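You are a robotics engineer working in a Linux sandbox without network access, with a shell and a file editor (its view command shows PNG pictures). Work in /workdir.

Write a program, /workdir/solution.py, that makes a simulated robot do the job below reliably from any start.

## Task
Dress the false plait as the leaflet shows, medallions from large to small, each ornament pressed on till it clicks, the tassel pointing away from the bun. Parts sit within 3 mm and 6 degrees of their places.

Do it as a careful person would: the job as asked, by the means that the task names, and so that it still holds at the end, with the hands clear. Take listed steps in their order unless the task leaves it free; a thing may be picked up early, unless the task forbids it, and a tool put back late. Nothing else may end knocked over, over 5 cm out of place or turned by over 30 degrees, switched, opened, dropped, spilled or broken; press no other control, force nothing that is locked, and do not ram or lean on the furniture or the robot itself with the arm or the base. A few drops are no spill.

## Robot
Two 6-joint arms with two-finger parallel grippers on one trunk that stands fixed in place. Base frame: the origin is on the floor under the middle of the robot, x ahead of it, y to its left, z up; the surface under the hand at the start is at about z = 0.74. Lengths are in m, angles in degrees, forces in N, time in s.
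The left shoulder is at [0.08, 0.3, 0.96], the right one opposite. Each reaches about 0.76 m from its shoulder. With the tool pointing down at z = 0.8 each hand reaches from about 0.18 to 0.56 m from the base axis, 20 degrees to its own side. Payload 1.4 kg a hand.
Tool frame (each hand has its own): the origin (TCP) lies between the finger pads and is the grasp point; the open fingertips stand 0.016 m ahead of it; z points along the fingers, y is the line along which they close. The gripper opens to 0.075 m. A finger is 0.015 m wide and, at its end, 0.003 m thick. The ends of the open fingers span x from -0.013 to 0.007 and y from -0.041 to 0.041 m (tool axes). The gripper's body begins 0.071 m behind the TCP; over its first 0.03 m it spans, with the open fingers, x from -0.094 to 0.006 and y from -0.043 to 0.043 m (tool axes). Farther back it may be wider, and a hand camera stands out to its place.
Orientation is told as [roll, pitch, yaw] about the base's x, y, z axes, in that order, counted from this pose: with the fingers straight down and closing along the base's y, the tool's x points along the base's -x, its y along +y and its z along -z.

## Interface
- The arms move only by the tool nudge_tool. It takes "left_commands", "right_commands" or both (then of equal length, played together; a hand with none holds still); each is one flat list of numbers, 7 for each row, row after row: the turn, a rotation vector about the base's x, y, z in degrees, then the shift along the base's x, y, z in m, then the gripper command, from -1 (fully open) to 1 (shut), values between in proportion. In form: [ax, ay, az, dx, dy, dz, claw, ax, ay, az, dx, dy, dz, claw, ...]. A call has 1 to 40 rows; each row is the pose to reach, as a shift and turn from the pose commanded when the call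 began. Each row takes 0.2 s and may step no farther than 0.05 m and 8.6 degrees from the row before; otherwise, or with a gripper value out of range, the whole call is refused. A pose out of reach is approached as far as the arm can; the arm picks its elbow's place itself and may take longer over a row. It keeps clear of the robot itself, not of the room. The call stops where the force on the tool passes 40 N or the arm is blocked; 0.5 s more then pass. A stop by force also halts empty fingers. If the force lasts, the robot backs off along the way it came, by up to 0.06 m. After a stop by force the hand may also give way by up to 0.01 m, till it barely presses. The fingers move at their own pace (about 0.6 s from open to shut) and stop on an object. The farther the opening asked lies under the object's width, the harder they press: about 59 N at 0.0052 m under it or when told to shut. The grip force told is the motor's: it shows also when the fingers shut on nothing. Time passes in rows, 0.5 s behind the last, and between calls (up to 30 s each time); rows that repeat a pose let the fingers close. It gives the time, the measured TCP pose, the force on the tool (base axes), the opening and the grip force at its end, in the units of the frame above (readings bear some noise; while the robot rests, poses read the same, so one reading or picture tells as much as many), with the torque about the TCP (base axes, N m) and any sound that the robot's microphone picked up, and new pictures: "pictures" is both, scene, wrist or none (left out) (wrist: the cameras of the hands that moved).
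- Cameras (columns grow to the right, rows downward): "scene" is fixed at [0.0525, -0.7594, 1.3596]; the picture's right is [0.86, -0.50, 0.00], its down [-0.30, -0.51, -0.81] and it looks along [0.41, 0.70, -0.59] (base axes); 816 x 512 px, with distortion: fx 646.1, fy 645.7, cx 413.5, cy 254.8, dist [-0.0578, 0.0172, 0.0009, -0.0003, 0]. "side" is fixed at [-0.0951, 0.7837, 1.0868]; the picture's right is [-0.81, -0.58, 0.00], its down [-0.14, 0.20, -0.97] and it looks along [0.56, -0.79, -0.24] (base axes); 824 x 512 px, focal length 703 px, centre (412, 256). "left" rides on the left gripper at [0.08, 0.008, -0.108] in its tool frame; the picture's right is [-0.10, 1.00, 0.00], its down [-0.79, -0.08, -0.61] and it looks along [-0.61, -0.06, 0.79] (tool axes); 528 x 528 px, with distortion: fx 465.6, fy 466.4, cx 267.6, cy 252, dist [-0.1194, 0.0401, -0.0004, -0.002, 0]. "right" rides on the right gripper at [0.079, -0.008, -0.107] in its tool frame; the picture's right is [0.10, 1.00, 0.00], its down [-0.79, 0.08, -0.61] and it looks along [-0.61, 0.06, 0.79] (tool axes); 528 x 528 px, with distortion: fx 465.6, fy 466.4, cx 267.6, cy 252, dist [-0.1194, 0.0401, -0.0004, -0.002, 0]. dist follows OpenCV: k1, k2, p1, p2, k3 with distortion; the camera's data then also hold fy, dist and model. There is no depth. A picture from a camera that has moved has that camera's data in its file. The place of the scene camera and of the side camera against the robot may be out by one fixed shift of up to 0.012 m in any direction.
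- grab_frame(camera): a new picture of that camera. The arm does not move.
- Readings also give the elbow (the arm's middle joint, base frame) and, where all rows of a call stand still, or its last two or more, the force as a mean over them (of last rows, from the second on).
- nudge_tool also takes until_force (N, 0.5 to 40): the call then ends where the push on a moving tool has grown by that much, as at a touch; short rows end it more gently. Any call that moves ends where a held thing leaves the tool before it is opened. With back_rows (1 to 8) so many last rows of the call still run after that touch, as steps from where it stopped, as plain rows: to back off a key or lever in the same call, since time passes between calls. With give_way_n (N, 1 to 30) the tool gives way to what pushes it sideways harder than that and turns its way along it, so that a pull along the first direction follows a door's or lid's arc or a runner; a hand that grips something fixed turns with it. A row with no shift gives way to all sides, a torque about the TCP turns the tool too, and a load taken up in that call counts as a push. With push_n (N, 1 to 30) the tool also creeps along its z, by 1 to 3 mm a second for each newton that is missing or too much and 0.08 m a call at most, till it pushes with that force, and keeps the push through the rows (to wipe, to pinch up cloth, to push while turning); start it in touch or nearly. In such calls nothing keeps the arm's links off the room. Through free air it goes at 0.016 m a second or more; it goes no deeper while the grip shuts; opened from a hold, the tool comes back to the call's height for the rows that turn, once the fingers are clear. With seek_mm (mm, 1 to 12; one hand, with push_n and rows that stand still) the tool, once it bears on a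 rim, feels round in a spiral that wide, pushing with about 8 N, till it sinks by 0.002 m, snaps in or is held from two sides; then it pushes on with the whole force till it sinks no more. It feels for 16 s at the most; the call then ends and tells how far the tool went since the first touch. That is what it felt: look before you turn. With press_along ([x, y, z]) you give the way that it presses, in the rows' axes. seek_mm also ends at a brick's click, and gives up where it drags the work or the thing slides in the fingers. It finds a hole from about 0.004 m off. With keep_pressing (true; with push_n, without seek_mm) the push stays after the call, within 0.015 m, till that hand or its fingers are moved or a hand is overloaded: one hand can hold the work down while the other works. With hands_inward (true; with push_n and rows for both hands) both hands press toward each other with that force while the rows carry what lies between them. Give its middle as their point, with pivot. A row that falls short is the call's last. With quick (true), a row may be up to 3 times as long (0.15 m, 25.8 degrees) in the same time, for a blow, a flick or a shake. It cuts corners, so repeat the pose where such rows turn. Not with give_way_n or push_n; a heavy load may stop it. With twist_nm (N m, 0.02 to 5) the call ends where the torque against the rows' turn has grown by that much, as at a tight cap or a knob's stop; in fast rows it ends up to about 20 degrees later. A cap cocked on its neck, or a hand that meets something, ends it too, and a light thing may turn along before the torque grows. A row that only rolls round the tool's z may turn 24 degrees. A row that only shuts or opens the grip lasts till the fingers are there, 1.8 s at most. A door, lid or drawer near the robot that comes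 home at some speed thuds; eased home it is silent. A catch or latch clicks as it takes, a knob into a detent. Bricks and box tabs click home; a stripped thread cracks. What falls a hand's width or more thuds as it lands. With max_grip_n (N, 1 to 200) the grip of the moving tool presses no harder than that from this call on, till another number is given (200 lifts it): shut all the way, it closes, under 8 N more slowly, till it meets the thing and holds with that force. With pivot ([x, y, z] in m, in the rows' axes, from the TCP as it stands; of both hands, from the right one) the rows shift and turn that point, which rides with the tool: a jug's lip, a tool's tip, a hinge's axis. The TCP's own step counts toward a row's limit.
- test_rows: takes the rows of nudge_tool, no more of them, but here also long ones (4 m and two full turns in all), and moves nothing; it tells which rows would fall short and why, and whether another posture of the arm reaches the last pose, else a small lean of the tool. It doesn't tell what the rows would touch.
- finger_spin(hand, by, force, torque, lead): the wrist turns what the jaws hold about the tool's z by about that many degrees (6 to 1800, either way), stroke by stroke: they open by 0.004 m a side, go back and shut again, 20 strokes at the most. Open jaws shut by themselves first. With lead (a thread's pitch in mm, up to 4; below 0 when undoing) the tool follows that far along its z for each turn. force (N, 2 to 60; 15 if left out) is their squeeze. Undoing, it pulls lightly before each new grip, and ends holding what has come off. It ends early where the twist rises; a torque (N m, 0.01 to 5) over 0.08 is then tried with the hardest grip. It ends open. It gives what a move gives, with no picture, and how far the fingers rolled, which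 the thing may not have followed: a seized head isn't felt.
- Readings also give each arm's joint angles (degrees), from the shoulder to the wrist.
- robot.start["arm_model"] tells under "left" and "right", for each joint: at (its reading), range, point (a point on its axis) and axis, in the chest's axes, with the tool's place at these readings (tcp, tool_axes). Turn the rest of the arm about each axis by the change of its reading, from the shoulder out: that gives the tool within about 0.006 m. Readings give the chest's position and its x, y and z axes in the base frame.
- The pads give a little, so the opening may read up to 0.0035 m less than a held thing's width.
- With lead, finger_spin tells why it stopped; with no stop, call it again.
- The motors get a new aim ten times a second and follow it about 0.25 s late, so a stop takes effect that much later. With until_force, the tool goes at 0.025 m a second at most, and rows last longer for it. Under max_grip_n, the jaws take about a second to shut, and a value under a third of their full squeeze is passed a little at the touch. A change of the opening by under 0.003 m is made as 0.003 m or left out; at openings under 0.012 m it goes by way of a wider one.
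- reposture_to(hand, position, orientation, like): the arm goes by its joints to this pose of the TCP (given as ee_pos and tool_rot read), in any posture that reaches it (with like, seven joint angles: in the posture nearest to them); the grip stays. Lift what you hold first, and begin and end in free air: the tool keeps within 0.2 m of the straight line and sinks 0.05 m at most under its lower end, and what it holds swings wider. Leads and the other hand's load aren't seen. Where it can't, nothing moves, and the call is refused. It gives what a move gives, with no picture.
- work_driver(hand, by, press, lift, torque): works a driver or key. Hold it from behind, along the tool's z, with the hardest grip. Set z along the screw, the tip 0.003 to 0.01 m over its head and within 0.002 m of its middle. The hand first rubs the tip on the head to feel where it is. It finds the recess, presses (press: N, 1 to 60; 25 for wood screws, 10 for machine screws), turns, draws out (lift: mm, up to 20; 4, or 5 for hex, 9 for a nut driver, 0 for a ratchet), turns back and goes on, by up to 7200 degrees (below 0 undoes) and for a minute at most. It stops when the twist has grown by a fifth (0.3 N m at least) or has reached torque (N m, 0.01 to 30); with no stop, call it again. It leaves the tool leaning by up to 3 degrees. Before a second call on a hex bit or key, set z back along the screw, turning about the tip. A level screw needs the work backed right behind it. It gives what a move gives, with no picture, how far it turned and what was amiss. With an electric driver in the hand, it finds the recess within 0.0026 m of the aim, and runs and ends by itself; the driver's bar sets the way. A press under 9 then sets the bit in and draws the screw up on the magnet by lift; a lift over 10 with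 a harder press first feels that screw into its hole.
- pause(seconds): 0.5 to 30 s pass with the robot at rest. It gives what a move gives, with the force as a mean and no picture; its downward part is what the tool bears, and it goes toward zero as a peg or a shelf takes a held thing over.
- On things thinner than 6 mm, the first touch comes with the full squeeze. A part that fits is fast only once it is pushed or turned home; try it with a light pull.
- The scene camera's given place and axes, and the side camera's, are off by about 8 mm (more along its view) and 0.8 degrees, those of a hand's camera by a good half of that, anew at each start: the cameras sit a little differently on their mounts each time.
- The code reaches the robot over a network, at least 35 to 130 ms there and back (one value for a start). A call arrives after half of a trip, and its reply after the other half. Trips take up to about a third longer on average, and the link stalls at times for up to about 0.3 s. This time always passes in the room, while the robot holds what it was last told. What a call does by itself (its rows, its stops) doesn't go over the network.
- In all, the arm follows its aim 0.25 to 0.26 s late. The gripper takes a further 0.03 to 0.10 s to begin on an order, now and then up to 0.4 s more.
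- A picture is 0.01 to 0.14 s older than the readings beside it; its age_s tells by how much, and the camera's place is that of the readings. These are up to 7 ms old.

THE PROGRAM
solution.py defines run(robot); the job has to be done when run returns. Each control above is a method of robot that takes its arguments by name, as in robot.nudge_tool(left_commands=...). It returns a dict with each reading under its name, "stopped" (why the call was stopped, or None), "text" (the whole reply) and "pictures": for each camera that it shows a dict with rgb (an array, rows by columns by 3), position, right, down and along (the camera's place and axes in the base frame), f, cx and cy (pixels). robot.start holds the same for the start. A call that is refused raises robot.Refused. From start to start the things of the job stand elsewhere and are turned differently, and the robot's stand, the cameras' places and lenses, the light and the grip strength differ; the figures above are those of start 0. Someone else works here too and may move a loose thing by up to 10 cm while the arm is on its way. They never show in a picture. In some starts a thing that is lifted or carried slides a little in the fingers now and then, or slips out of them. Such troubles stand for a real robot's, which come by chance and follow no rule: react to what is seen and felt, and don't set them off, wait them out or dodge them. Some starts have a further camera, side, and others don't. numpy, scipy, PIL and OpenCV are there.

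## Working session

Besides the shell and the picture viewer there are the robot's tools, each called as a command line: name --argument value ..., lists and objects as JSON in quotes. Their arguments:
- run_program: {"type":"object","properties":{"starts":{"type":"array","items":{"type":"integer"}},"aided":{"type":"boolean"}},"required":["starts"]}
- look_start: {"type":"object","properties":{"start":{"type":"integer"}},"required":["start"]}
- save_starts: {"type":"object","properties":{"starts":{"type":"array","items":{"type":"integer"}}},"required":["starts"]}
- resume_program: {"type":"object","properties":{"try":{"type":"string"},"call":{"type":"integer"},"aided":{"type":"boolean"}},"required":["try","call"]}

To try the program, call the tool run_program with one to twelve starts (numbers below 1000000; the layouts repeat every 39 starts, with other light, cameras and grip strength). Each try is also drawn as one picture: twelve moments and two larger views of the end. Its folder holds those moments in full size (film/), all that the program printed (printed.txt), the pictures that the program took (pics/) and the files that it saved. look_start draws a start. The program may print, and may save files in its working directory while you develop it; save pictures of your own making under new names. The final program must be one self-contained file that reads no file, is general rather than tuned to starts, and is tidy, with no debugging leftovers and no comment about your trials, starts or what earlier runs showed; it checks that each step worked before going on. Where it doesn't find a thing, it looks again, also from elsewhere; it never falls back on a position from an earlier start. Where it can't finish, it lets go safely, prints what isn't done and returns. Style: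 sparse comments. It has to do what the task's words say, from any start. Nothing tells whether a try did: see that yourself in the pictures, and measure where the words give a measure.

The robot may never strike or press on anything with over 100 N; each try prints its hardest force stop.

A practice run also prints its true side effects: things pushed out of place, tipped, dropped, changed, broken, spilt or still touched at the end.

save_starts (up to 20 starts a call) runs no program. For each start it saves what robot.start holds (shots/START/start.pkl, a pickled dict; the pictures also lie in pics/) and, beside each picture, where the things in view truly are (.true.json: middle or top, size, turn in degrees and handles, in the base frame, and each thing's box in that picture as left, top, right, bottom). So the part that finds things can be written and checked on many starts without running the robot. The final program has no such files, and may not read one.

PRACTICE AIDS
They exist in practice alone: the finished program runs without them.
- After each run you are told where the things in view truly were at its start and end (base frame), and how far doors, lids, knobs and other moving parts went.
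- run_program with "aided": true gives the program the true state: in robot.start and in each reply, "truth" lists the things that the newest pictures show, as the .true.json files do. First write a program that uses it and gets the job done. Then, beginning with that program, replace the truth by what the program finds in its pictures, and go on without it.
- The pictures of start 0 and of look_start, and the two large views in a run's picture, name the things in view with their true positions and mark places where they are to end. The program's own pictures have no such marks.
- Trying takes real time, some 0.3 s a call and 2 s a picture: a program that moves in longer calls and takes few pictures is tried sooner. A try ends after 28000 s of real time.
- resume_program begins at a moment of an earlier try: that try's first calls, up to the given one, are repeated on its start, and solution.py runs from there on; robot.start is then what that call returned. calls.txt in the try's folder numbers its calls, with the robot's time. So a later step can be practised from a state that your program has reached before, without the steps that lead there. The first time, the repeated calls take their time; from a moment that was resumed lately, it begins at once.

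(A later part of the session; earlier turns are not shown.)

```bash
cd /workdir; cat -n dev/src/20*
```

```text
     1	# -------------------------------------------------------------------- vision
     2	
     3	Edges = namedtuple("Edges", "points pixels normals")
     4	Sighting = namedtuple("Sighting", "pose covariance support")
     5	
     6	
     7	def ranked(sightings):
     8	    return sorted(filter(None, sightings), key=lambda sighting: -sighting.support)
     9	
    10	
    11	def camera_pose(picture):
    12	    axes = np.transpose([picture[name] for name in ("right", "down", "along")])
    13	    return Pose(picture["position"], turn(turn_vector(axes)))
    14	
    15	
    16	class View:
    17	    """A picture with its camera's pose; hidden pixels are NaN."""
    18	
    19	    def __init__(self, picture, camera):
    20	        self.rgb = picture["rgb"].astype(np.float32)
    21	        self.camera = camera
    22	        self.focal = np.array([picture["f"], picture.get("fy", picture["f"])])
    23	        self.centre = np.array([picture["cx"], picture["cy"]])
    24	        self.dist = np.array(picture.get("dist", np.zeros(5)), float)
    25	
    26	    def project(self, points):
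    27	        local = (points - self.camera.p) @ self.camera.R
    28	        depth = np.maximum(local[..., 2], 1e-3)
    29	        x, y = local[..., 0] / depth, local[..., 1] / depth
    30	        k1, k2, p1, p2, k3 = self.dist
    31	        r = np.minimum(x * x + y * y, 2)
    32	        k = 1 + r * (k1 + r * (k2 + r * k3))
    33	        a, b = np.clip(x, -2, 2), np.clip(y, -2, 2)
    34	        return np.stack([x * k + 2 * p1 * a * b + p2 * (r + 2 * a * a),
    35	                         y * k + p1 * (r + 2 * b * b) + 2 * p2 * a * b], -1) * self.focal + self.centre
    36	
    37	    def rays(self, pixels):
    38	        raw = ((np.array(pixels, float) - self.centre) / self.focal).reshape(-1, 1, 2)
    39	        flat = cv2.undistortPoints(raw, np.eye(3), self.dist)[:, 0]
    40	        return np.c_[flat, np.ones(len(flat))] @ self.camera.R.T
    41	
    42	    def on_plane(self, pixels, z):
    43	        rays = self.rays(pixels)
    44	        return self.camera.p + rays * (z - self.camera.p[2]) / np.minimum(rays[:, 2:], -1e-3)
    45	
    46	    def scale(self, point):
    47	        """Pixels per metre at a point."""
    48	        return self.focal[0] / max((point - self.camera.p) @ self.camera.R[:, 2], 0.03)
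    49	
    50	    def at(self, pixels):
    51	        pixels = np.clip(pixels, -9, 9999).astype(np.float32)
    52	        grid = pixels.reshape(len(pixels), -1, 2)
    53	        colours = cv2.remap(self.rgb, grid, None, cv2.INTER_LINEAR, borderValue=(np.nan,) * 3)
    54	        return colours.reshape(pixels.shape[:-1] + (3,))
    55	
    56	    def sample(self, points):
    57	        return self.at(self.project(points))
    58	
    59	    def hide(self, points):
    60	        mask = np.zeros(self.rgb.shape[:2], np.uint8)
    61	        outline = cv2.convexHull(np.clip(self.project(points), -3e3, 3e3).round().astype(np.int32))
    62	        cv2.fillConvexPoly(mask, outline, 1)
    63	        self.rgb[mask > 0] = np.nan
    64	
    65	
    66	def hue_and_saturation(rgb):
    67	    hsv = cv2.cvtColor(np.nan_to_num(rgb).astype(np.float32).reshape(1, -1, 3), cv2.COLOR_RGB2HSV)
    68	    hsv = hsv.reshape(rgb.shape)
    69	    return (hsv[..., 0] + 60) % 360 - 60, hsv[..., 1]
    70	
    71	
    72	def find_fingertips(view):
    73	    """The shift of a hand camera on its mount, from the open fingers' outline, or None."""
    74	    bright = view.rgb.max(-1)
    75	    smooth = np.log(cv2.GaussianBlur(bright, (0, 0), 1.0) + 10)
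    76	    nominal = (FINGERTIP + [0, FULL_GAP / 2, 0]) * np.array([[1, -1, 1], [1, 1, 1]])
    77	    tips = []
    78	    for tip, hull in zip(view.project(nominal), finger_hulls(FULL_GAP)):
    79	        corners = view.project(hull) - tip
    80	        x, y = (tip - 60).round().astype(int)
    81	        score, count = 0, 0
    82	        for a, b, steps in ((5, 1, 8), (1, 0, 3), (0, 3, 8)):
    83	            side = corners[b] - corners[a]
    84	            out = unit(side[::-1] * [1, -1])
    85	            out *= 3 * np.sign(out @ (corners[a] - corners.mean(0)))
    86	            for spot in corners[a] + side * (np.arange(steps)[:, None] + 0.5) / steps:
    87	                outside, inside = (smooth[y + v:y + v + 120, x + u:x + u + 120] for u, v in
    88	                                   np.round([spot + out, spot - out]).astype(int))
    89	                score, count = score + np.tanh(2 * (outside - inside)), count + 1
    90	        if score.max() < 0.55 * count:
    91	            return None
    92	        v, u = np.unravel_index(score.argmax(), score.shape)
    93	        x, y = x + u - 10, y + v - 7
    94	        patch = cv2.resize(bright[y:y + 20, x:x + 20], None, fx=5, fy=5, interpolation=cv2.INTER_CUBIC)
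    95	        dark = patch < (np.median(patch[55:90, 35:65]) + np.median(patch[:25])) / 2
    96	        labels = cv2.connectedComponents(dark.astype(np.uint8))[1]
    97	        rows, columns = np.nonzero(labels == labels[75, 50])
    98	        top = rows.min()
    99	        tips.append([x + (columns[rows < top + 25].mean() + 0.5) / 5 - 0.5, y + top / 5 - 0.5])
   100	    rays = view.rays(tips)
   101	    span = nominal[1] - nominal[0]
   102	    depths = np.linalg.lstsq(rays.T * [-1, 1], span, rcond=None)[0]
   103	    seen = view.camera.p + rays * depths[:, None]
   104	    shift = (nominal - seen).mean(0)
   105	    if np.linalg.norm(seen[1] - seen[0] - span) > 0.002 or np.linalg.norm(shift) > 0.025:
   106	        return None
   107	    return shift
   108	
   109	
   110	def trace(view, pose, points, outward, reach, chroma=None):
   111	    """Search across an outline for a fall in `chroma`, or without it for a row of pearls."""
   112	    along = np.cross(UP, outward) * 1e-4
   113	    pixels = view.project(pose(points))
   114	    tangents = unit(view.project(pose(points + along)) - pixels + 1e-12)
   115	    normals = tangents[:, ::-1] * [1, -1]
   116	    facing = ((view.project(pose(points + outward * 1e-4)) - pixels) * normals).sum(1)
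   117	    normals[facing < 0] *= -1
   118	    half = 0 if chroma else int(round(2 * PEARL_RADIUS * view.scale(pose(points.mean(0)))))
   119	    size = int(2 * reach) + 4
   120	    steps = np.arange(-size - half, size + half + 1) / 2
   121	    width = 1.5 if chroma else 0.4 * half
   122	    grid = (pixels[:, None, None] + normals[:, None, None] * steps[:, None]
   123	            + tangents[:, None, None] * np.linspace(-width, width, 5)[:, None, None])
   124	    colours = view.at(grid)
   125	    profile = (colours @ np.array(chroma) if chroma else colours.min(-1)).mean(1)
   126	    fall = -gaussian_filter1d(profile, 1.2, order=1, axis=1, mode="nearest", truncate=2.5)
   127	    if not chroma:
   128	        fall = np.sqrt(np.maximum(-fall[:, :-2 * half], 0) * np.maximum(fall[:, 2 * half:], 0))
   129	        steps = steps[half:-half]
   130	    known, fall = np.isfinite(fall), np.nan_to_num(fall)
   131	    best, peak = fall.argmax(1), fall.max(1)
   132	    near = np.abs(steps - steps[best][:, None]) <= 1.5
   133	    weight = np.maximum(fall - 0.5 * peak[:, None], 0) * near
   134	    offset = (weight * steps).sum(1) / (weight.sum(1) + 1e-9)
   135	    good = (peak > 2) & (np.abs(offset) < reach) & known[:, size] & (known | ~near).all(1)
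   136	    return Edges(points[good], (pixels + normals * offset[:, None])[good], normals[good])
   137	
   138	
   139	def adjust(pose, prior, spread, J, miss, weight):
   140	    """One least-squares step; gives the new pose and its covariance."""
   141	    stiffness = np.diag(1 / np.square(spread))
   142	    covariance = np.linalg.inv(J.T * weight @ J + stiffness)
   143	    step = -covariance @ (J.T @ (weight * miss) + stiffness @ (pose - prior))
   144	    return pose.moved(step[:3], step[3:]), covariance
   145	
   146	
   147	def fit(view, pose, prior, spread, edges, tolerance):
   148	    """Robustly move `pose` so that its outline meets the edges."""
   149	    points, pixels, normals = (np.concatenate(field) for field in zip(*edges))
   150	    if len(points) < 8:
   151	        return None
   152	
   153	    def misses(trial):
   154	        return ((view.project(trial(points)) - pixels) * normals).sum(1)
   155	
   156	    for _ in range(6):
   157	        miss = misses(pose)
   158	        J = np.array([misses(pose.moved(d[:3], d[3:])) - miss for d in np.eye(6) * 1e-6]).T * 1e6
   159	        pose, covariance = adjust(pose, prior, spread, J, miss, 3 / (1 + (miss / tolerance) ** 2) ** 2)
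   160	    return Sighting(pose, covariance, int((np.abs(misses(pose)) < 1).sum()))
   161	
   162	
   163	def ring_scores(view, plane, reach, radii):
   164	    """A grid on the plane, and for each radius how much a bright ring surrounds colour there."""
   165	    cell = 0.0007
   166	    steps = np.arange(-reach - radii[-1] - 0.004, reach + radii[-1] + 0.004, cell)
   167	    grid = plane(np.stack(np.broadcast_arrays(steps[:, None], steps, 0.0), -1))
   168	    colours = cv2.GaussianBlur(view.sample(grid), (3, 3), 0.9)
   169	    white = np.log(colours.min(-1) + 25)
   170	    vivid = np.log(colours.max(-1) + 25) - white
   171	
   172	    def shifted(image, by):
   173	        matrix = np.float32([[1, 0, -by[1] / cell], [0, 1, -by[0] / cell]])
   174	        return cv2.warpAffine(image, matrix, image.shape[::-1], flags=cv2.INTER_NEAREST)
   175	
   176	    scores = np.zeros((len(radii),) + white.shape, np.float32)
   177	    for way in spokes(24):
   178	        inner = np.maximum(*(np.minimum(white - shifted(white, inset), shifted(vivid, inset) - vivid)
   179	                             for inset in (-0.0021 * way, -0.0030 * way)))
   180	        outer = 2 * (white - shifted(white, 0.0022 * way)) + 0.15
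   181	        evidence = np.clip(np.nan_to_num(np.minimum(inner, outer)), 0, 0.3) / (0.3 * 24)
   182	        for score, radius in zip(scores, radii):
   183	            score += shifted(evidence, radius * way)
   184	    return grid, scores
   185	
   186	
   187	def harmonics(values):
   188	    """Spectrum round a ring of samples, some of them hidden."""
   189	    known = np.isfinite(values)
   190	    if known.mean() < 0.3:
   191	        return np.zeros(len(values), complex)
   192	    centred = np.where(known, values - values[known].mean(), 0)
   193	    return np.fft.fft(centred.reshape(len(values), -1).mean(1)).conj() / known.mean() / len(values)
   194	
   195	
   196	def pearl_spectrum(view, pose, part):
   197	    beads = view.sample(pose(spokes(192)[:, None] * (part.radius - PEARL_INSET + np.c_[[-6e-4, 0, 6e-4]])))
   198	    return harmonics(beads.min(-1) / (beads.max(-1) + 5))
   199	
   200	
   201	def face_yaw(view, pose, part):
   202	    """How far the part is turned from `pose` about its own axis; None for a tassel without cones."""
   203	    ring = part.radius - PEARL_INSET
   204	    ways = spokes(180)[:, None]
   205	    if part is MOON:
   206	        face = view.sample(pose(ways * np.linspace(0.1, 0.7, 12)[:, None] * ring - 0.0006 * UP))
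   207	        return np.angle(-harmonics(face.min(-1))[1])
   208	    face = view.sample(pose(ways * np.linspace(0.45, 0.72, 8)[:, None] * ring - 0.0004 * UP))
   209	    gold = face[..., 0] if part.hues[1] > 100 else face[..., 1]
   210	    folds = 12 if part is TASSEL else part.folds
   211	    yaw = np.angle(harmonics(gold / face.sum(-1).clip(1))[folds]) / folds
   212	    if part is not TASSEL:
   213	        return yaw
   214	    yaws = yaw + np.arange(12) * np.pi / 6
   215	    strands = circle(yaws[:, None, None] + STRANDS[:, None] + [-0.04, 0, 0.04]).reshape(12, -1, 1, 3)
   216	    hue, saturation = hue_and_saturation(view.sample(pose(strands * np.c_[0.02:0.034:0.003] - 0.001 * UP)))
   217	    tufts = view.sample(pose(strands * np.c_[0.043:0.05:0.003])).max(-1)
   218	    cones = ((hue > 25) & (hue < 62) & (saturation > 0.55)).mean((1, 2))
   219	    score = cones - (tufts > 0.55 * np.nanmedian(face.max(-1))).mean((1, 2))
   220	    return yaws[score.argmax()] if score.max() > 0.2 else None
   221	
   222	
   223	def has_colour(view, pose, part):
   224	    ring = part.radius - PEARL_INSET
   225	    face = view.sample(pose(spokes(48)[:, None] * np.linspace(0.5 * ring, ring - 0.0028, 4)[:, None]))
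   226	    face = face[np.isfinite(face[..., 0])]
   227	    if len(face) < 50:
   228	        return False
   229	    chroma = np.ptp(face, axis=1)
   230	    hue, saturation = hue_and_saturation(face[chroma >= np.median(chroma)].mean(0))
   231	    return saturation > 0.25 and part.hues[0] < hue < part.hues[1]
   232	
   233	
   234	def has_pearls(view, pose, part):
   235	    spectrum = np.abs(pearl_spectrum(view, pose, part))
   236	    return spectrum[part.pearls] > 0.75 * spectrum[16:48].max()
   237	
   238	
   239	def fit_part(view, guess, part):
   240	    """Fit the ring of pearls, then the face within it."""
   241	    ring, ways, pose = part.radius - PEARL_INSET, spokes(48), guess
   242	    for reach, tolerance in ((0.002, 3.0), (0.0015, 2.0), (0.001, 1.5), (0.0008, 1.2)):
   243	        edges = trace(view, pose, ways * ring, ways, reach * view.scale(pose.p))
   244	        sighting = fit(view, pose, guess, [0.02] * 3 + [0.1, 0.1, 0.001], [edges], tolerance)
   245	        if sighting is None:
   246	            return None
   247	        pose = sighting.pose
   248	    if sighting.support < max(22, 30 * np.isfinite(view.sample(pose(ways * ring))).mean()):
   249	        return None
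   250	    yaw = face_yaw(view, pose, part)
   251	    return None if yaw is None else match_face(view, pose @ level([0, 0, 0], yaw), part)
   252	
   253	
   254	def find_parts(view, plane, reach, parts, surely=True):
   255	    """The parts whose faces lie near `plane`, within `reach` of its origin; their pearls make it sure."""
   256	    rings = [part.radius - PEARL_INSET for part in parts]
   257	    radii = np.arange(0.88 * min(rings), 1.13 * max(rings), 0.0006)
   258	    grid, scores = ring_scores(view, plane, reach, radii)
   259	    found = {}
   260	    for part, ring in zip(parts, rings):
   261	        fitting = np.abs(radii / ring - 1) < 0.13
   262	        best = scores[fitting].max(0)
   263	        peaks = np.argwhere((best == maximum_filter(best, 5)) & (best > 0.2))
   264	        for i, j in sorted(peaks, key=lambda peak: -best[tuple(peak)])[:25]:
   265	            radius = radii[fitting][scores[fitting, i, j].argmax()]
   266	            guess = Pose(view.camera.p + (grid[i, j] - view.camera.p) * ring / radius, plane.R)
   267	            sighting = has_colour(view, guess, part) and fit_part(view, guess, part)
   268	            if not sighting or surely and not has_pearls(view, sighting.pose, part):
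   269	                continue
   270	            if -0.1 < (sighting.pose.p - plane.p)[2] / (view.camera.p - plane.p)[2] < 0.17:
   271	                found[part] = sighting
   272	                break
   273	    return found
   274	
   275	
   276	def paint_face(part, spots, slant):
   277	    """Where rim, enamel and inlay show at spots of a face (complex, in mm) seen along `slant`."""
   278	    radius, ring = 1000 * part.radius, 1000 * (part.radius - PEARL_INSET)
   279	
   280	    def raised(height):
   281	        return spots + height * slant
   282	
   283	    def dome(offset, size):
   284	        behind = np.minimum((offset * slant.conj()).real, 0)
   285	        return np.abs(offset) ** 2 - behind ** 2 / (1 + np.abs(slant) ** 2) < size ** 2
   286	
   287	    def nearest_spoke(count):
   288	        angle = np.angle(raised(0.36))
   289	        return np.exp(1j * (angle - wrap(angle, 2 * np.pi / count)))
   290	
   291	    enamel = np.abs(spots) < radius - 4.2
   292	    rim = ~enamel * (1 - 0.9 * dome(spots * (1 - ring / np.abs(spots)), 1.3))
   293	    if part is MOON:
   294	        slices = raised(np.linspace(0.1, 1.1, 3)[:, None, None])
   295	        crescent = ((np.abs(slices) < 8.65) & (np.abs(slices - 3.75) > 6.65)).any(0)
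   296	        return rim, enamel & ~crescent, crescent
   297	    inlay = np.abs(raised(0.55)) < 0.316 * radius
   298	    if part.folds == 8:
   299	        gem = raised(0.36) - 0.624 * ring * nearest_spoke(8)
   300	        inlay |= (np.abs(gem) < 0.107 * radius + 0.55) & ~dome(gem, 0.107 * radius - 0.22)
   301	    else:
   302	        inlay |= (np.abs((raised(0.36) / nearest_spoke(12)).imag) < 0.76) & enamel
   303	    inlay &= ~dome(raised(0.45), min(3.4, 0.177 * radius))
   304	    return rim, enamel & ~inlay, inlay
   305	
   306	
   307	class Face:
   308	    """A part's face as it should look near `pose`, to be compared with the picture's chroma."""
   309	
   310	    def __init__(self, view, pose, part, blur):
   311	        self.view, self.blur, self.cell = view, blur, part.radius / 36
   312	        steps = (np.arange(216) - 107.5) * self.cell / 3
   313	        spots = steps[:, None] + 1j * steps
   314	        eye = pose.inverse()(view.camera.p)
   315	        slant = (complex(*eye[:2]) - spots) / max(eye[2], 0.01)
   316	        layers = np.dstack(paint_face(part, 1000 * spots, slant)).astype(np.float32)
   317	        layers = cv2.GaussianBlur(layers, (0, 0), 2)[1::3, 1::3]
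   318	        self.spots, self.slant = spots[1::3, 1::3], slant[1::3, 1::3]
   319	        self.points = np.dstack([self.spots.real, self.spots.imag, np.zeros(self.spots.shape)])
   320	        shading = [layers[..., :2] * self.points[..., [axis]] / part.radius for axis in (0, 1)]
   321	        off_ring = (np.abs(self.spots) - part.radius + PEARL_INSET) / 0.002
   322	        pearls = np.exp(1j * part.pearls * np.angle(self.spots) - off_ring ** 2) * (blur < 2.5)
   323	        self.layers = np.dstack([layers, *shading, pearls.real, pearls.imag, np.ones(self.spots.shape)])
   324	        self.inside = np.abs(self.spots - 0.0005 * self.slant) < part.radius - 0.0006
   325	
   326	    def improve(self, pose, prior):
   327	        """Slide the face into place; its support is the share of the picture that it explains."""
   328	        for _ in range(4):
   329	            colours = self.view.sample(pose(self.points))
   330	            chroma = colours @ [[1, 0.5], [-1, 0.5], [0, -1]] / np.sqrt(colours.mean(-1, keepdims=True) / 130 + 0.23)
   331	            known = np.isfinite(chroma[..., 0]) & self.inside
   332	            if known.sum() < 0.45 * self.inside.sum():
   333	                return None
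   334	            stack = np.where(known[..., None], np.dstack([chroma, self.layers]), 0)
   335	            stack = cv2.GaussianBlur(stack.astype(np.float32), (0, 0), self.blur)
   336	            seen, basis = np.split(stack / stack[..., -1:].clip(1e-3), [2], -1)
   337	            mixing = np.linalg.pinv(basis[known].astype(float))
   338	            drawn = basis @ (mixing @ seen[known])
   339	            miss = (seen - drawn)[known]
   340	            score = 1 - miss.var(0).sum() / (seen[known].var(0).sum() + 1e-9)
   341	
   342	            slant, spots = self.slant[known], self.spots[known]
   343	            flows = np.broadcast_arrays(1, 1j, -slant, -slant * spots.imag, slant * spots.real, 1j * spots)
   344	            flows = np.stack(flows, -1)[:, None] @ np.kron(np.eye(2), pose.R.T)
   345	            dx, dy = np.gradient(drawn, self.cell, axis=(0, 1))
   346	            J = (dx[known, :, None] * flows.real + dy[known, :, None] * flows.imag).reshape(-1, 12)
   347	            J = (J - basis[known] @ (mixing @ J)).reshape(-1, 6)
   348	            weight = 1 / (30 * self.blur ** 2 * (miss.var() + miss ** 2 / 4) + 1e-3)
   349	            pose, covariance = adjust(pose, prior, [0.01] * 3 + [0.1, 0.1, 0.2], J, miss.ravel(), weight.ravel())
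   350	        return Sighting(pose, covariance, score)
   351	
   352	
   353	def match_face(view, guess, part, doubt=0.0, least=0.6):
   354	    """The exact pose of a face that lies within `doubt` above or below the guess in the picture."""
   355	    poses = [guess.moved(view.camera.R[:, 1] * by) for by in np.arange(-doubt, doubt + 1e-4, 0.002)]
   356	    for blur, kept in ((3, 4), (2, 1), (1.1, 1)):
   357	        face = Face(view, poses[0], part, blur)
   358	        sightings = ranked(face.improve(pose, guess) for pose in poses)
   359	        if not sightings:
   360	            return None
   361	        poses = [sighting.pose for sighting in sightings[:kept]]
   362	    best = sightings[0]
   363	    if part is MOON:
   364	        yaw = np.angle(pearl_spectrum(view, best.pose, part)[part.pearls]) / part.pearls
   365	        best = best._replace(pose=best.pose @ level([0, 0, 0], yaw))
   366	    return best if best.support > least else None
   367	
   368	
   369	def hair_half_width(x):
   370	    return np.interp(x, [-0.216, -0.205, -0.18, -0.14, -0.118, -0.108, 0.15, 0.159],
   371	                     [0, 0.038, 0.055, 0.055, 0.042, 0.028, 0.015, 0], left=-1, right=-1)
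   372	
   373	
   374	def plait_edges(view, pose, dressed, reach):
   375	    """Bare pads and their pins, the pearls of mounted parts, and the felt's border."""
   376	    eye = pose.inverse()(view.camera.p)
   377	    edges = []
   378	    for part in PARTS:
   379	        stud = np.array([*part.stud, 0])
   380	        if part in dressed:
   381	            ring = seat(part)(spokes(24) * (part.radius - PEARL_INSET))
   382	            edges.append(trace(view, pose, ring, spokes(24), reach))
   383	            continue
   384	        away = np.arctan2(*(stud - eye)[1::-1])
   385	        rim = circle(away + np.radians(np.r_[-85:-24:10, 25:86:10]))
   386	        pin = circle(away + np.radians(np.r_[110:251:28]))
   387	        points = stud + np.vstack([rim * PAD_RADIUS, pin * PIN_RADIUS])
   388	        edges.append(trace(view, pose, points, np.vstack([rim, -pin]), reach, PAD_CHROMA[part.pad]))
   389	    border = [(x, y * FELT_HALF[1], 0, y) for x in np.arange(-0.21, 0.211, 0.007) for y in (-1, 1)]
   390	    border += [(x * FELT_HALF[0], y, x, 0) for y in np.arange(-0.049, 0.05, 0.007) for x in (-1, 1)]
   391	    points = np.array([(x, y, FELT_Z - PAD_Z) for x, y, _, _ in border])
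   392	    outward = np.array([(x, y, 0.0) for _, _, x, y in border])
   393	    sight = points + (eye - points) / (eye - points)[:, 2:] * np.linspace(0, 0.02, 5)[:, None, None]
   394	    clear = (np.abs(sight[..., 1]) > hair_half_width(sight[..., 0]) + 0.004).all(0)
   395	    return edges, trace(view, pose, points[clear], outward[clear], 1.5 * reach, (-0.3, 0, 1))
   396	
   397	
   398	def plait_likeness(view, pose, dressed):
   399	    """How much each visible spot looks like the plait at `pose`: dark hair, pale felt, coloured studs."""
   400	    x = np.arange(-0.2, 0.135, 0.008)
   401	    hair = np.array([(a, side * 0.8 * hair_half_width(a), -0.007) for a in x for side in (-1, 1)])
   402	    for part in dressed:
   403	        hair = hair[np.linalg.norm(hair[:, :2] - part.stud, axis=1) > part.radius + 0.004]
   404	    felt = np.array([(a, side * 0.047, FELT_Z - PAD_Z) for a in x[12:] + 0.02 for side in (-1, 1)])
   405	    votes = [(105 - view.sample(pose(hair)).max(-1)) / 25, (view.sample(pose(felt)).min(-1) - 75) / 25]
   406	    for part in PARTS:
   407	        spots = spokes(10) * 0.0065 + [*part.stud, 0]
   408	        if part in dressed:
   409	            spots = seat(part)(spokes(10) * (part.radius - 0.005))
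   410	        votes.append(view.sample(pose(spots)) @ PAD_CHROMA[part.pad] / 15 - 1)
   411	    votes = np.concatenate(votes).clip(-1, 1)
   412	    return votes[np.isfinite(votes)]
   413	
   414	
   415	def plait_guesses(view, expected, dressed):
   416	    """Poses that put studs of the right colour on the coloured spots in the picture."""
   417	    hue, saturation = hue_and_saturation(cv2.GaussianBlur(view.rgb, (3, 3), 1))
   418	    vivid = (saturation > 0.4) & (np.ptp(view.rgb, axis=-1) > 35)
   419	    matches = []
   420	    for colour, low, high in (("red", -25, 10), ("green", 95, 170), ("blue", 205, 255)):
   421	        mask = (vivid & (hue > low) & (hue < high)).astype(np.uint8)
   422	        mask = cv2.morphologyEx(mask, cv2.MORPH_CLOSE, np.ones((5, 5)))
   423	        _, _, stats, centres = cv2.connectedComponentsWithStats(mask)
   424	        for index in 1 + np.argsort(-stats[1:, 4])[:7]:
   425	            for part in PARTS:
   426	                spot = view.on_plane(centres[index], PAD_Z + FACE_HEIGHT * (part in dressed))[0]
   427	                if (part.pad == colour and stats[index, 4] > 120
   428	                        and np.linalg.norm(spot - view.camera.p) < 0.5):
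   429	                    matches.append((np.array([*part.stud, FACE_HEIGHT * (part in dressed)]), spot))
   430	    guesses = []
   431	    if expected is not None:
   432	        guesses += [expected] + [expected.moved(spot - expected(stud)) for stud, spot in matches]
   433	    for (stud, spot), (other_stud, other_spot) in combinations(matches, 2):
   434	        model, seen = complex(*(other_stud - stud)[:2]), complex(*(other_spot - spot)[:2])
   435	        if abs(seen) > 0.02 and 0.85 < abs(model / seen) < 1.15:
   436	            guess = level([0, 0, 0], np.angle(seen / model))
   437	            spot = view.camera.p + (spot - view.camera.p) * abs(model / seen)
   438	            guesses.append(guess.moved(spot - guess(stud)))
   439	    return guesses
   440	
   441	
   442	def find_plait(view, expected, dressed):
   443	    """The plait where it is expected; elsewhere only if the picture shows a good part of it."""
   444	    guesses = plait_guesses(view, expected, dressed)
   445	    likely = sorted(guesses, key=lambda guess: -plait_likeness(view, guess, dressed).sum())
   446	    found = []
   447	    for guess in guesses[:expected is not None] + likely[:4]:
   448	        pose = guess
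   449	        for reach, tolerance in ((9, 7.0), (6, 4.0), (4, 2.0), (2.5, 1.2), (2, 1.0)):
   450	            studs, border = plait_edges(view, pose, dressed, reach)
   451	            sighting = fit(view, pose, guess, [0.01] * 3 + [0.03] * 3, studs + [border], tolerance)
   452	            if sighting is None:
   453	                break
   454	            pose = sighting.pose
   455	        else:
   456	            votes, counts = plait_likeness(view, pose, dressed), np.array([len(edges.points) for edges in studs])
   457	            unmoved = expected is not None and np.linalg.norm((pose - expected) * [1, 1, 1, 0.2, 0.2, 0.2]) < 0.025
   458	            enough = ((counts >= 6).sum() >= 3 and sighting.support >= 70
   459	                      or unmoved and counts.sum() >= 9 and sighting.support >= 22)
   460	            if enough and pose.tilt < 0.2 and votes.sum() > 5 + 0.25 * len(votes):
   461	                found.append(sighting)
   462	    return ranked(found)[0] if found else None
```

```bash
cd /workdir; cat -n dev/src/30* dev/src/40*
```

```text
     1	
     2	# ---------------------------------------------------------------------- arms
     3	
     4	JOINT_SIGNS = {"left": [-1, 1, 1, 1, 1, 1], "right": [1, 1, 1, 1, -1, -1]}
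     5	JOINT_STIFFNESS = np.array([80.0, 80, 80, 10, 10, 10])
     6	PRESS_FORCE = 24
     7	
     8	
     9	class Arm:
    10	    """One arm, driven by its joints so that their friction and reading errors can be made up for."""
    11	
    12	    def __init__(self, robot, side, errors):
    13	        self.robot, self.side = robot, side
    14	        self.offsets, self.shift = errors[:6], errors[6:]
    15	        self.opening = FULL_GAP
    16	        self.load = self.hold = self.taken_at = None
    17	        self.clicked = False
    18	        self.read(robot.start)
    19	        self.aim = self.q
    20	        self.first_picture = self.picture()
    21	        self.given_mount = forward(side, self.q)[0].inverse() @ camera_pose(self.first_picture)
    22	        self.mount = self.given_mount
    23	
    24	    def read(self, reply):
    25	        angles = reply[f"{self.side}_tool_rot"]
    26	        axes = Rotation.from_euler("xyz", angles, degrees=True).as_matrix() @ TOOL_DOWN
    27	        self.q = inverse(self.side, Pose(reply[f"{self.side}_ee_pos"], axes))
    28	        self.reply, self.gap = reply, reply[f"{self.side}_finger_gap"]
    29	        self.clicked |= any(sound in str(reply.get("heard")) for sound in ("snap", "click"))
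    30	
    31	    @property
    32	    def tool(self):
    33	        return forward(self.side, self.q + self.offsets)[0].moved(self.shift)
    34	
    35	    def jacobian(self, at):
    36	        return jacobian(at - self.shift, *forward(self.side, self.q + self.offsets)[1:])
    37	
    38	    def joints(self, goal):
    39	        least_bend = LEAST_BEND + max(self.offsets[2], 0)
    40	        return inverse(self.side, goal.moved(-self.shift), least_bend) - self.offsets
    41	
    42	    def slack(self, q, way):
    43	        """How far each joint trails its command when it moves this way; more so under load."""
    44	        _, points, _ = forward(self.side, q)
    45	        shoulder, elbow = np.linalg.norm((points[5] - points[1:3])[:, :2], axis=1)
    46	        forth = [0.58, 0.55 + 2.3 * shoulder, 0.28 + 2 * elbow, 1.3, 1.08, 1.03]
    47	        back = [0.56, 1.05 + 1.35 * shoulder, 1.07, 1.3, 1.1, 1.03]
    48	        return way * np.radians(np.where(way > 0, forth, back))
    49	
    50	    def picture(self):
    51	        return self.robot.grab_frame(camera=self.side)["pictures"][self.side]
    52	
    53	    def look(self):
    54	        picture = self.picture()
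    55	        self.q = inverse(self.side, camera_pose(picture) @ self.given_mount.inverse())
    56	        view = View(picture, self.tool @ self.mount)
    57	        for hull in finger_hulls(self.gap):
    58	            view.hide(self.tool(hull))
    59	        if self.load:
    60	            self.see_load(view)
    61	        return view
    62	
    63	    def see_load(self, view):
    64	        """Measure how the part sits in the fingers, then hide it from the view."""
    65	        expected = self.tool @ self.hold
    66	        sightings = ranked(match_face(view, expected, self.load, doubt) for doubt in (0, 0.008))
    67	        if not sightings or not self.grips():
    68	            raise Setback(f"the {self.load.name} does not sit in the fingers")
    69	        sighting = max(sightings, key=lambda each: each.support - 10 * np.linalg.norm(each.pose.p - expected.p))
    70	        # The fingers' shadow spoils the range, which therefore counts only as far as the part has slid.
    71	        ray, change = unit(sighting.pose.p - view.camera.p), sighting.pose.p - expected.p
    72	        slide = np.linalg.norm(np.cross(change, ray))
    73	        pose = sighting.pose.moved(-0.95 / (1 + (slide / 0.003) ** 4) * (change @ ray) * ray)
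    74	        self.hold = self.tool.inverse() @ pose
    75	        if np.linalg.norm(self.hold(-0.004 * UP) - PINCH) > 0.003 + 0.25 * self.load.radius:
    76	            raise Setback(f"the {self.load.name} is held too near its edge")
    77	        for x, y, top, radius in bulk(self.load):
    78	            rim = spokes(24) * (radius + 0.001)
    79	            view.hide(pose(np.vstack([rim + [x, y, top], rim + [x, y, -FACE_HEIGHT]])))
    80	
    81	    def calibrate(self):
    82	        """Find how the camera sits on its mount, with the fingers against changing backgrounds."""
    83	        picture = dict(self.first_picture)
    84	        for lean in (0.9, 0.6, 1.1):
    85	            self.go(Pose([0.4, 1.2 * SHOULDER_Y[self.side], 1.0], hand_axes(0, lean)))
    86	            picture["rgb"] = np.maximum(picture["rgb"], self.picture()["rgb"])
    87	            shift = find_fingertips(View(picture, self.given_mount))
    88	            if shift is not None:
    89	                self.mount = self.given_mount.moved(shift)
    90	                return
    91	
    92	    def send(self, aims, **options):
    93	        """Command these joint angles, one set a row; gives the reason if the arm was stopped."""
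    94	        fine = []
    95	        for before, after in zip([self.aim] + aims, aims):
    96	            step = (forward(self.side, after)[0] - forward(self.side, before)[0]).reshape(2, 3)
    97	            # A nearly straight arm strays far from its readings unless its elbow moves slowly.
    98	            stretch = abs(1 / elbow_bend(after) - 1 / elbow_bend(before))
    99	            count = int(max(*np.linalg.norm(step, axis=1) / [0.047, 0.145], min(stretch / 0.15, 20))) + 1
   100	            fine += list(np.linspace(before, after, count + 1)[1:])
   101	        for first in range(0, len(fine), 40):
   102	            origin, rows = forward(self.side, self.aim)[0], []
   103	            for aim in fine[first:first + 40]:
   104	                step = forward(self.side, aim)[0] - origin
   105	                rows += map(float, [*np.degrees(step[3:]), *step[:3], 1 - 2 * self.opening / FULL_GAP])
   106	            try:
   107	                self.read(self.robot.nudge_tool(**{f"{self.side}_commands": rows}, **options))
   108	            except self.robot.Refused as refusal:
   109	                return str(refusal)
   110	            if self.reply["stopped"]:
   111	                self.aim = self.q
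   112	                return self.reply["stopped"]
   113	            self.aim = aim
   114	            if "out of reach" in self.reply["text"]:
   115	                self.aim = self.q
   116	                self.relax()
   117	                return "a pose was out of reach"
   118	        return None
   119	
   120	    def relax(self):
   121	        """Command the pose that the arm is in, so that it stops pushing."""
   122	        for _ in range(2):
   123	            q = self.q
   124	            position, orientation, like = (self.reply[f"{self.side}_{name}"]
   125	                                           for name in ("ee_pos", "tool_rot", "joint angles"))
   126	            try:
   127	                self.read(self.robot.reposture_to(hand=self.side, position=position,
   128	                                                  orientation=orientation, like=like))
   129	                self.aim = q
   130	            except self.robot.Refused:
   131	                if self.aim is not q:
   132	                    self.send(list(np.linspace(self.aim, q, 5)))
   133	
   134	    def move(self, aims):
   135	        stopped = self.send(aims)
   136	        if stopped:
   137	            raise Setback(stopped)
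   138	
   139	    def follow(self, path):
   140	        """Lead each joint along the path by its slack."""
   141	        way, aims = np.zeros(6), [self.q]
   142	        for before, after in zip([self.q] + path, path):
   143	            way = np.clip(way + (after - before) / np.radians(0.15), -1, 1)
   144	            aims.append(after + self.slack(after, way))
   145	        self.move(aims + [aims[-1]] * 2 + [path[-1]])
   146	
   147	    def go(self, *goals, step=0.025):
   148	        path, here = [], self.tool
   149	        for goal in goals:
   150	            first, last = (np.r_[pose.p, hand_angles(pose.R)] for pose in (here, goal))
   151	            count = max(np.linalg.norm(goal.p - here.p) / step, np.linalg.norm((last - first)[3:]) / 0.075)
   152	            for spot in np.linspace(first, last, int(count) + 2)[1:]:
   153	                path.append(self.joints(Pose(spot[:3], hand_axes(*spot[3:]))))
   154	            here = goal
   155	        self.follow(path)
   156	
   157	    def settle(self, goal, point, tries):
   158	        """Tap the shoulder and the wrist, which stick least, till a point of the tool is at its goal."""
   159	        boost = np.zeros(6)
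   160	        for _ in range(tries):
   161	            miss = np.r_[goal(point) - self.tool(point), (goal - self.tool)[5]]
   162	            miss *= np.abs(miss) > [0, 0, 0.0012, 0.015]
   163	            if np.linalg.norm(miss) < 0.0009:
   164	                return
   165	            miss[2] = max(miss[2], -0.003)
   166	            change = np.zeros(6)
   167	            change[[1, 3, 4, 5]] = np.linalg.solve(self.jacobian(self.tool(point))[[0, 1, 2, 5]][:, [1, 3, 4, 5]], miss)
   168	            way, before = np.sign(change) * (np.abs(change) > 0.002), self.q
   169	            self.move([before + 1.4 * self.slack(before, way) + 2.2 * change.clip(-0.016, 0.016) + way * boost, before])
   170	            boost += 0.005 * (way != 0) * ((self.q - before) * way < 0.3 * np.abs(change)) * (boost < 0.012)
   171	
   172	    def press(self, goal):
   173	        """Go down to goal and push the held part straight down till it clicks."""
   174	        lead = self.slack(self.q, np.clip(np.linalg.solve(self.jacobian(goal.p), -np.eye(6)[2]), -1, 1))
   175	        home = self.joints(goal) + lead
   176	        per_newton = -self.jacobian(goal(self.hold.p))[2] / JOINT_STIFFNESS
   177	        for forces in np.split(np.arange(PRESS_FORCE + 1), range(10, PRESS_FORCE, 3)):
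   178	            if self.clicked or self.send(list(home + forces[:, None] * per_newton)):
   179	                break
   180	        self.relax()
   181	        return self.clicked
   182	
   183	    def grips(self):
   184	        return -0.004 < self.gap - 2 * self.load.radius < 0.001
   185	
   186	    def take(self, part, pose):
   187	        self.load, self.hold, self.taken_at = part, self.tool.inverse() @ pose, self.tool
   188	        self.hold.p[1] = 0
   189	        self.opening, self.clicked = 0, False
   190	        self.move([self.aim] * 3)
   191	        if not self.grips():
   192	            raise Setback(f"the fingers did not close on the {part.name}")
   193	
   194	    def let_go(self):
   195	        self.opening = max(2 * self.load.radius, self.gap) + 0.007
   196	        self.load = None
   197	        self.send([self.aim] * 3)
   198	        self.go(self.tool.moved(0.015 * UP), self.tool.moved(0.05 * UP), step=0.008)
   199	
   200	# ----------------------------------------------------------------------- map
   201	
   202	ERROR_DRIFT = np.array([2, 0.7, 0.7, 1, 1, 1, 0.5, 0.5, 0.5]) / 1000
   203	
   204	
   205	def error_covariance(side):
   206	    """Of six joint offsets and a shift of the whole arm, which about cancel in the middle of its reach."""
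   207	    middle = Pose([0.4, SHOULDER_Y[side] / 2, 0.8], TOOL_DOWN)
   208	    spread = np.diag([0.015, 0.02, 0.02, 0.04, 0.04, 0.04, 0.004, 0.004, 0.004])
   209	    spread[6:] -= jacobian(middle.p, *forward(side, inverse(side, middle))[1:])[:3] @ spread[:6]
   210	    return spread @ spread.T
   211	
   212	
   213	def sighting_noise(camera, thing, sighting):
   214	    """The fit's own covariance and the camera's errors, which grow with the range."""
   215	    pose = sighting.pose
   216	    ray = camera.R @ [0, -0.25, 1] if thing is PLAIT else pose.p - camera.p
   217	    ray *= (pose.p[2] - camera.p[2]) / ray[2]
   218	    doubt = ray @ ray * (0.3 if thing is PLAIT else 1)
   219	    noise = np.diag([0.0001 + 0.008 * ray @ ray] * 3 + [0.003 + 0.3 * doubt] * 3) ** 2
   220	    noise[:3, :3] += np.outer(unit(ray), unit(ray)) * (0.1 * doubt) ** 2
   221	    lever = np.eye(6)
   222	    lever[:3, 3:] = np.cross(pose.p - camera.p - ray, np.eye(3))
   223	    return 9 * sighting.covariance + lever @ noise @ lever.T
   224	
   225	
   226	class Map:
   227	    """A Kalman filter over each arm's reading errors and each thing's x, y, z and yaw."""
   228	
   229	    def __init__(self):
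   230	        self.slots = {thing: 18 + 4 * index + np.arange(4) for index, thing in enumerate([PLAIT] + PARTS)}
   231	        self.slots.update(left=np.arange(9), right=9 + np.arange(9))
   232	        self.state = np.zeros(18 + 4 * (1 + len(PARTS)))
   233	        self.errors = {"left": self.state[:9], "right": self.state[9:18]}
   234	        self.covariance = block_diag(*map(error_covariance, SHOULDER_Y), np.eye(len(self.state) - 18))
   235	        self.tilts, self.last_joints = {}, {}
   236	
   237	    def __contains__(self, thing):
   238	        return thing in self.tilts
   239	
   240	    def __getitem__(self, thing):
   241	        *p, yaw = self.state[self.slots[thing]]
   242	        return level(p, yaw).moved(spin=self.tilts[thing])
   243	
   244	    def loosen(self, thing, spread):
   245	        slots = self.slots[thing]
   246	        self.covariance[slots, slots] += np.square(spread)
   247	
   248	    def put(self, thing, pose, tilt=(0, 0, 0)):
   249	        """Start afresh on a thing. The plait's known height anchors all others."""
   250	        slots = self.slots[thing]
   251	        self.state[slots] = *pose.p[:2], PAD_Z if thing is PLAIT else pose.p[2], pose.yaw
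   252	        self.covariance[slots] = self.covariance[:, slots] = 0
   253	        self.loosen(thing, [0.05, 0.05, 0.001 if thing is PLAIT else 0.05, 0.3])
   254	        self.tilts[thing] = tilt
   255	
   256	    def see(self, arm, thing, sighting):
   257	        """Take in a sighting; gives False if it can't be right."""
   258	        pose = sighting.pose
   259	        if thing is not PLAIT:
   260	            change = self[thing if thing in self else PLAIT].yaw - pose.yaw
   261	            pose = pose @ level([0, 0, 0], change - wrap(change, 2 * np.pi / thing.folds))
   262	        travel = np.abs(arm.q - self.last_joints.get(arm.side, arm.q)).max()
   263	        self.last_joints[arm.side] = arm.q
   264	        self.loosen(arm.side, ERROR_DRIFT * (1 + 2 * travel))
   265	
   266	        noise = sighting_noise(arm.tool @ arm.mount, thing, sighting)
   267	        H = np.zeros((6, len(self.state)))
   268	        H[:, self.slots[arm.side]] = np.c_[arm.jacobian(pose.p), np.eye(6, 3)]
   269	        H[[0, 1, 2, 5], self.slots[thing]] = -1
   270	        spread = H @ self.covariance @ H.T + noise
   271	        tilt = (pose - level(pose.p, pose.yaw))[3:]
   272	        if tilt[:2] @ np.linalg.solve(spread[3:5, 3:5], tilt[:2]) > 25:
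   273	            if thing is not PLAIT:
   274	                self.put(thing, pose, tilt)
   275	            return thing is not PLAIT
   276	        if thing not in self or (self[thing] - pose) @ np.linalg.solve(spread, self[thing] - pose) > 35:
   277	            self.put(thing, pose)
   278	        self.tilts[thing] = (0, 0, 0)
   279	        gain = self.covariance @ H.T @ np.linalg.inv(H @ self.covariance @ H.T + noise)
   280	        self.state += gain @ (self[thing] - pose)
   281	        self.covariance -= gain @ H @ self.covariance
   282	        self.covariance = (self.covariance + self.covariance.T) / 2
   283	        return True
```

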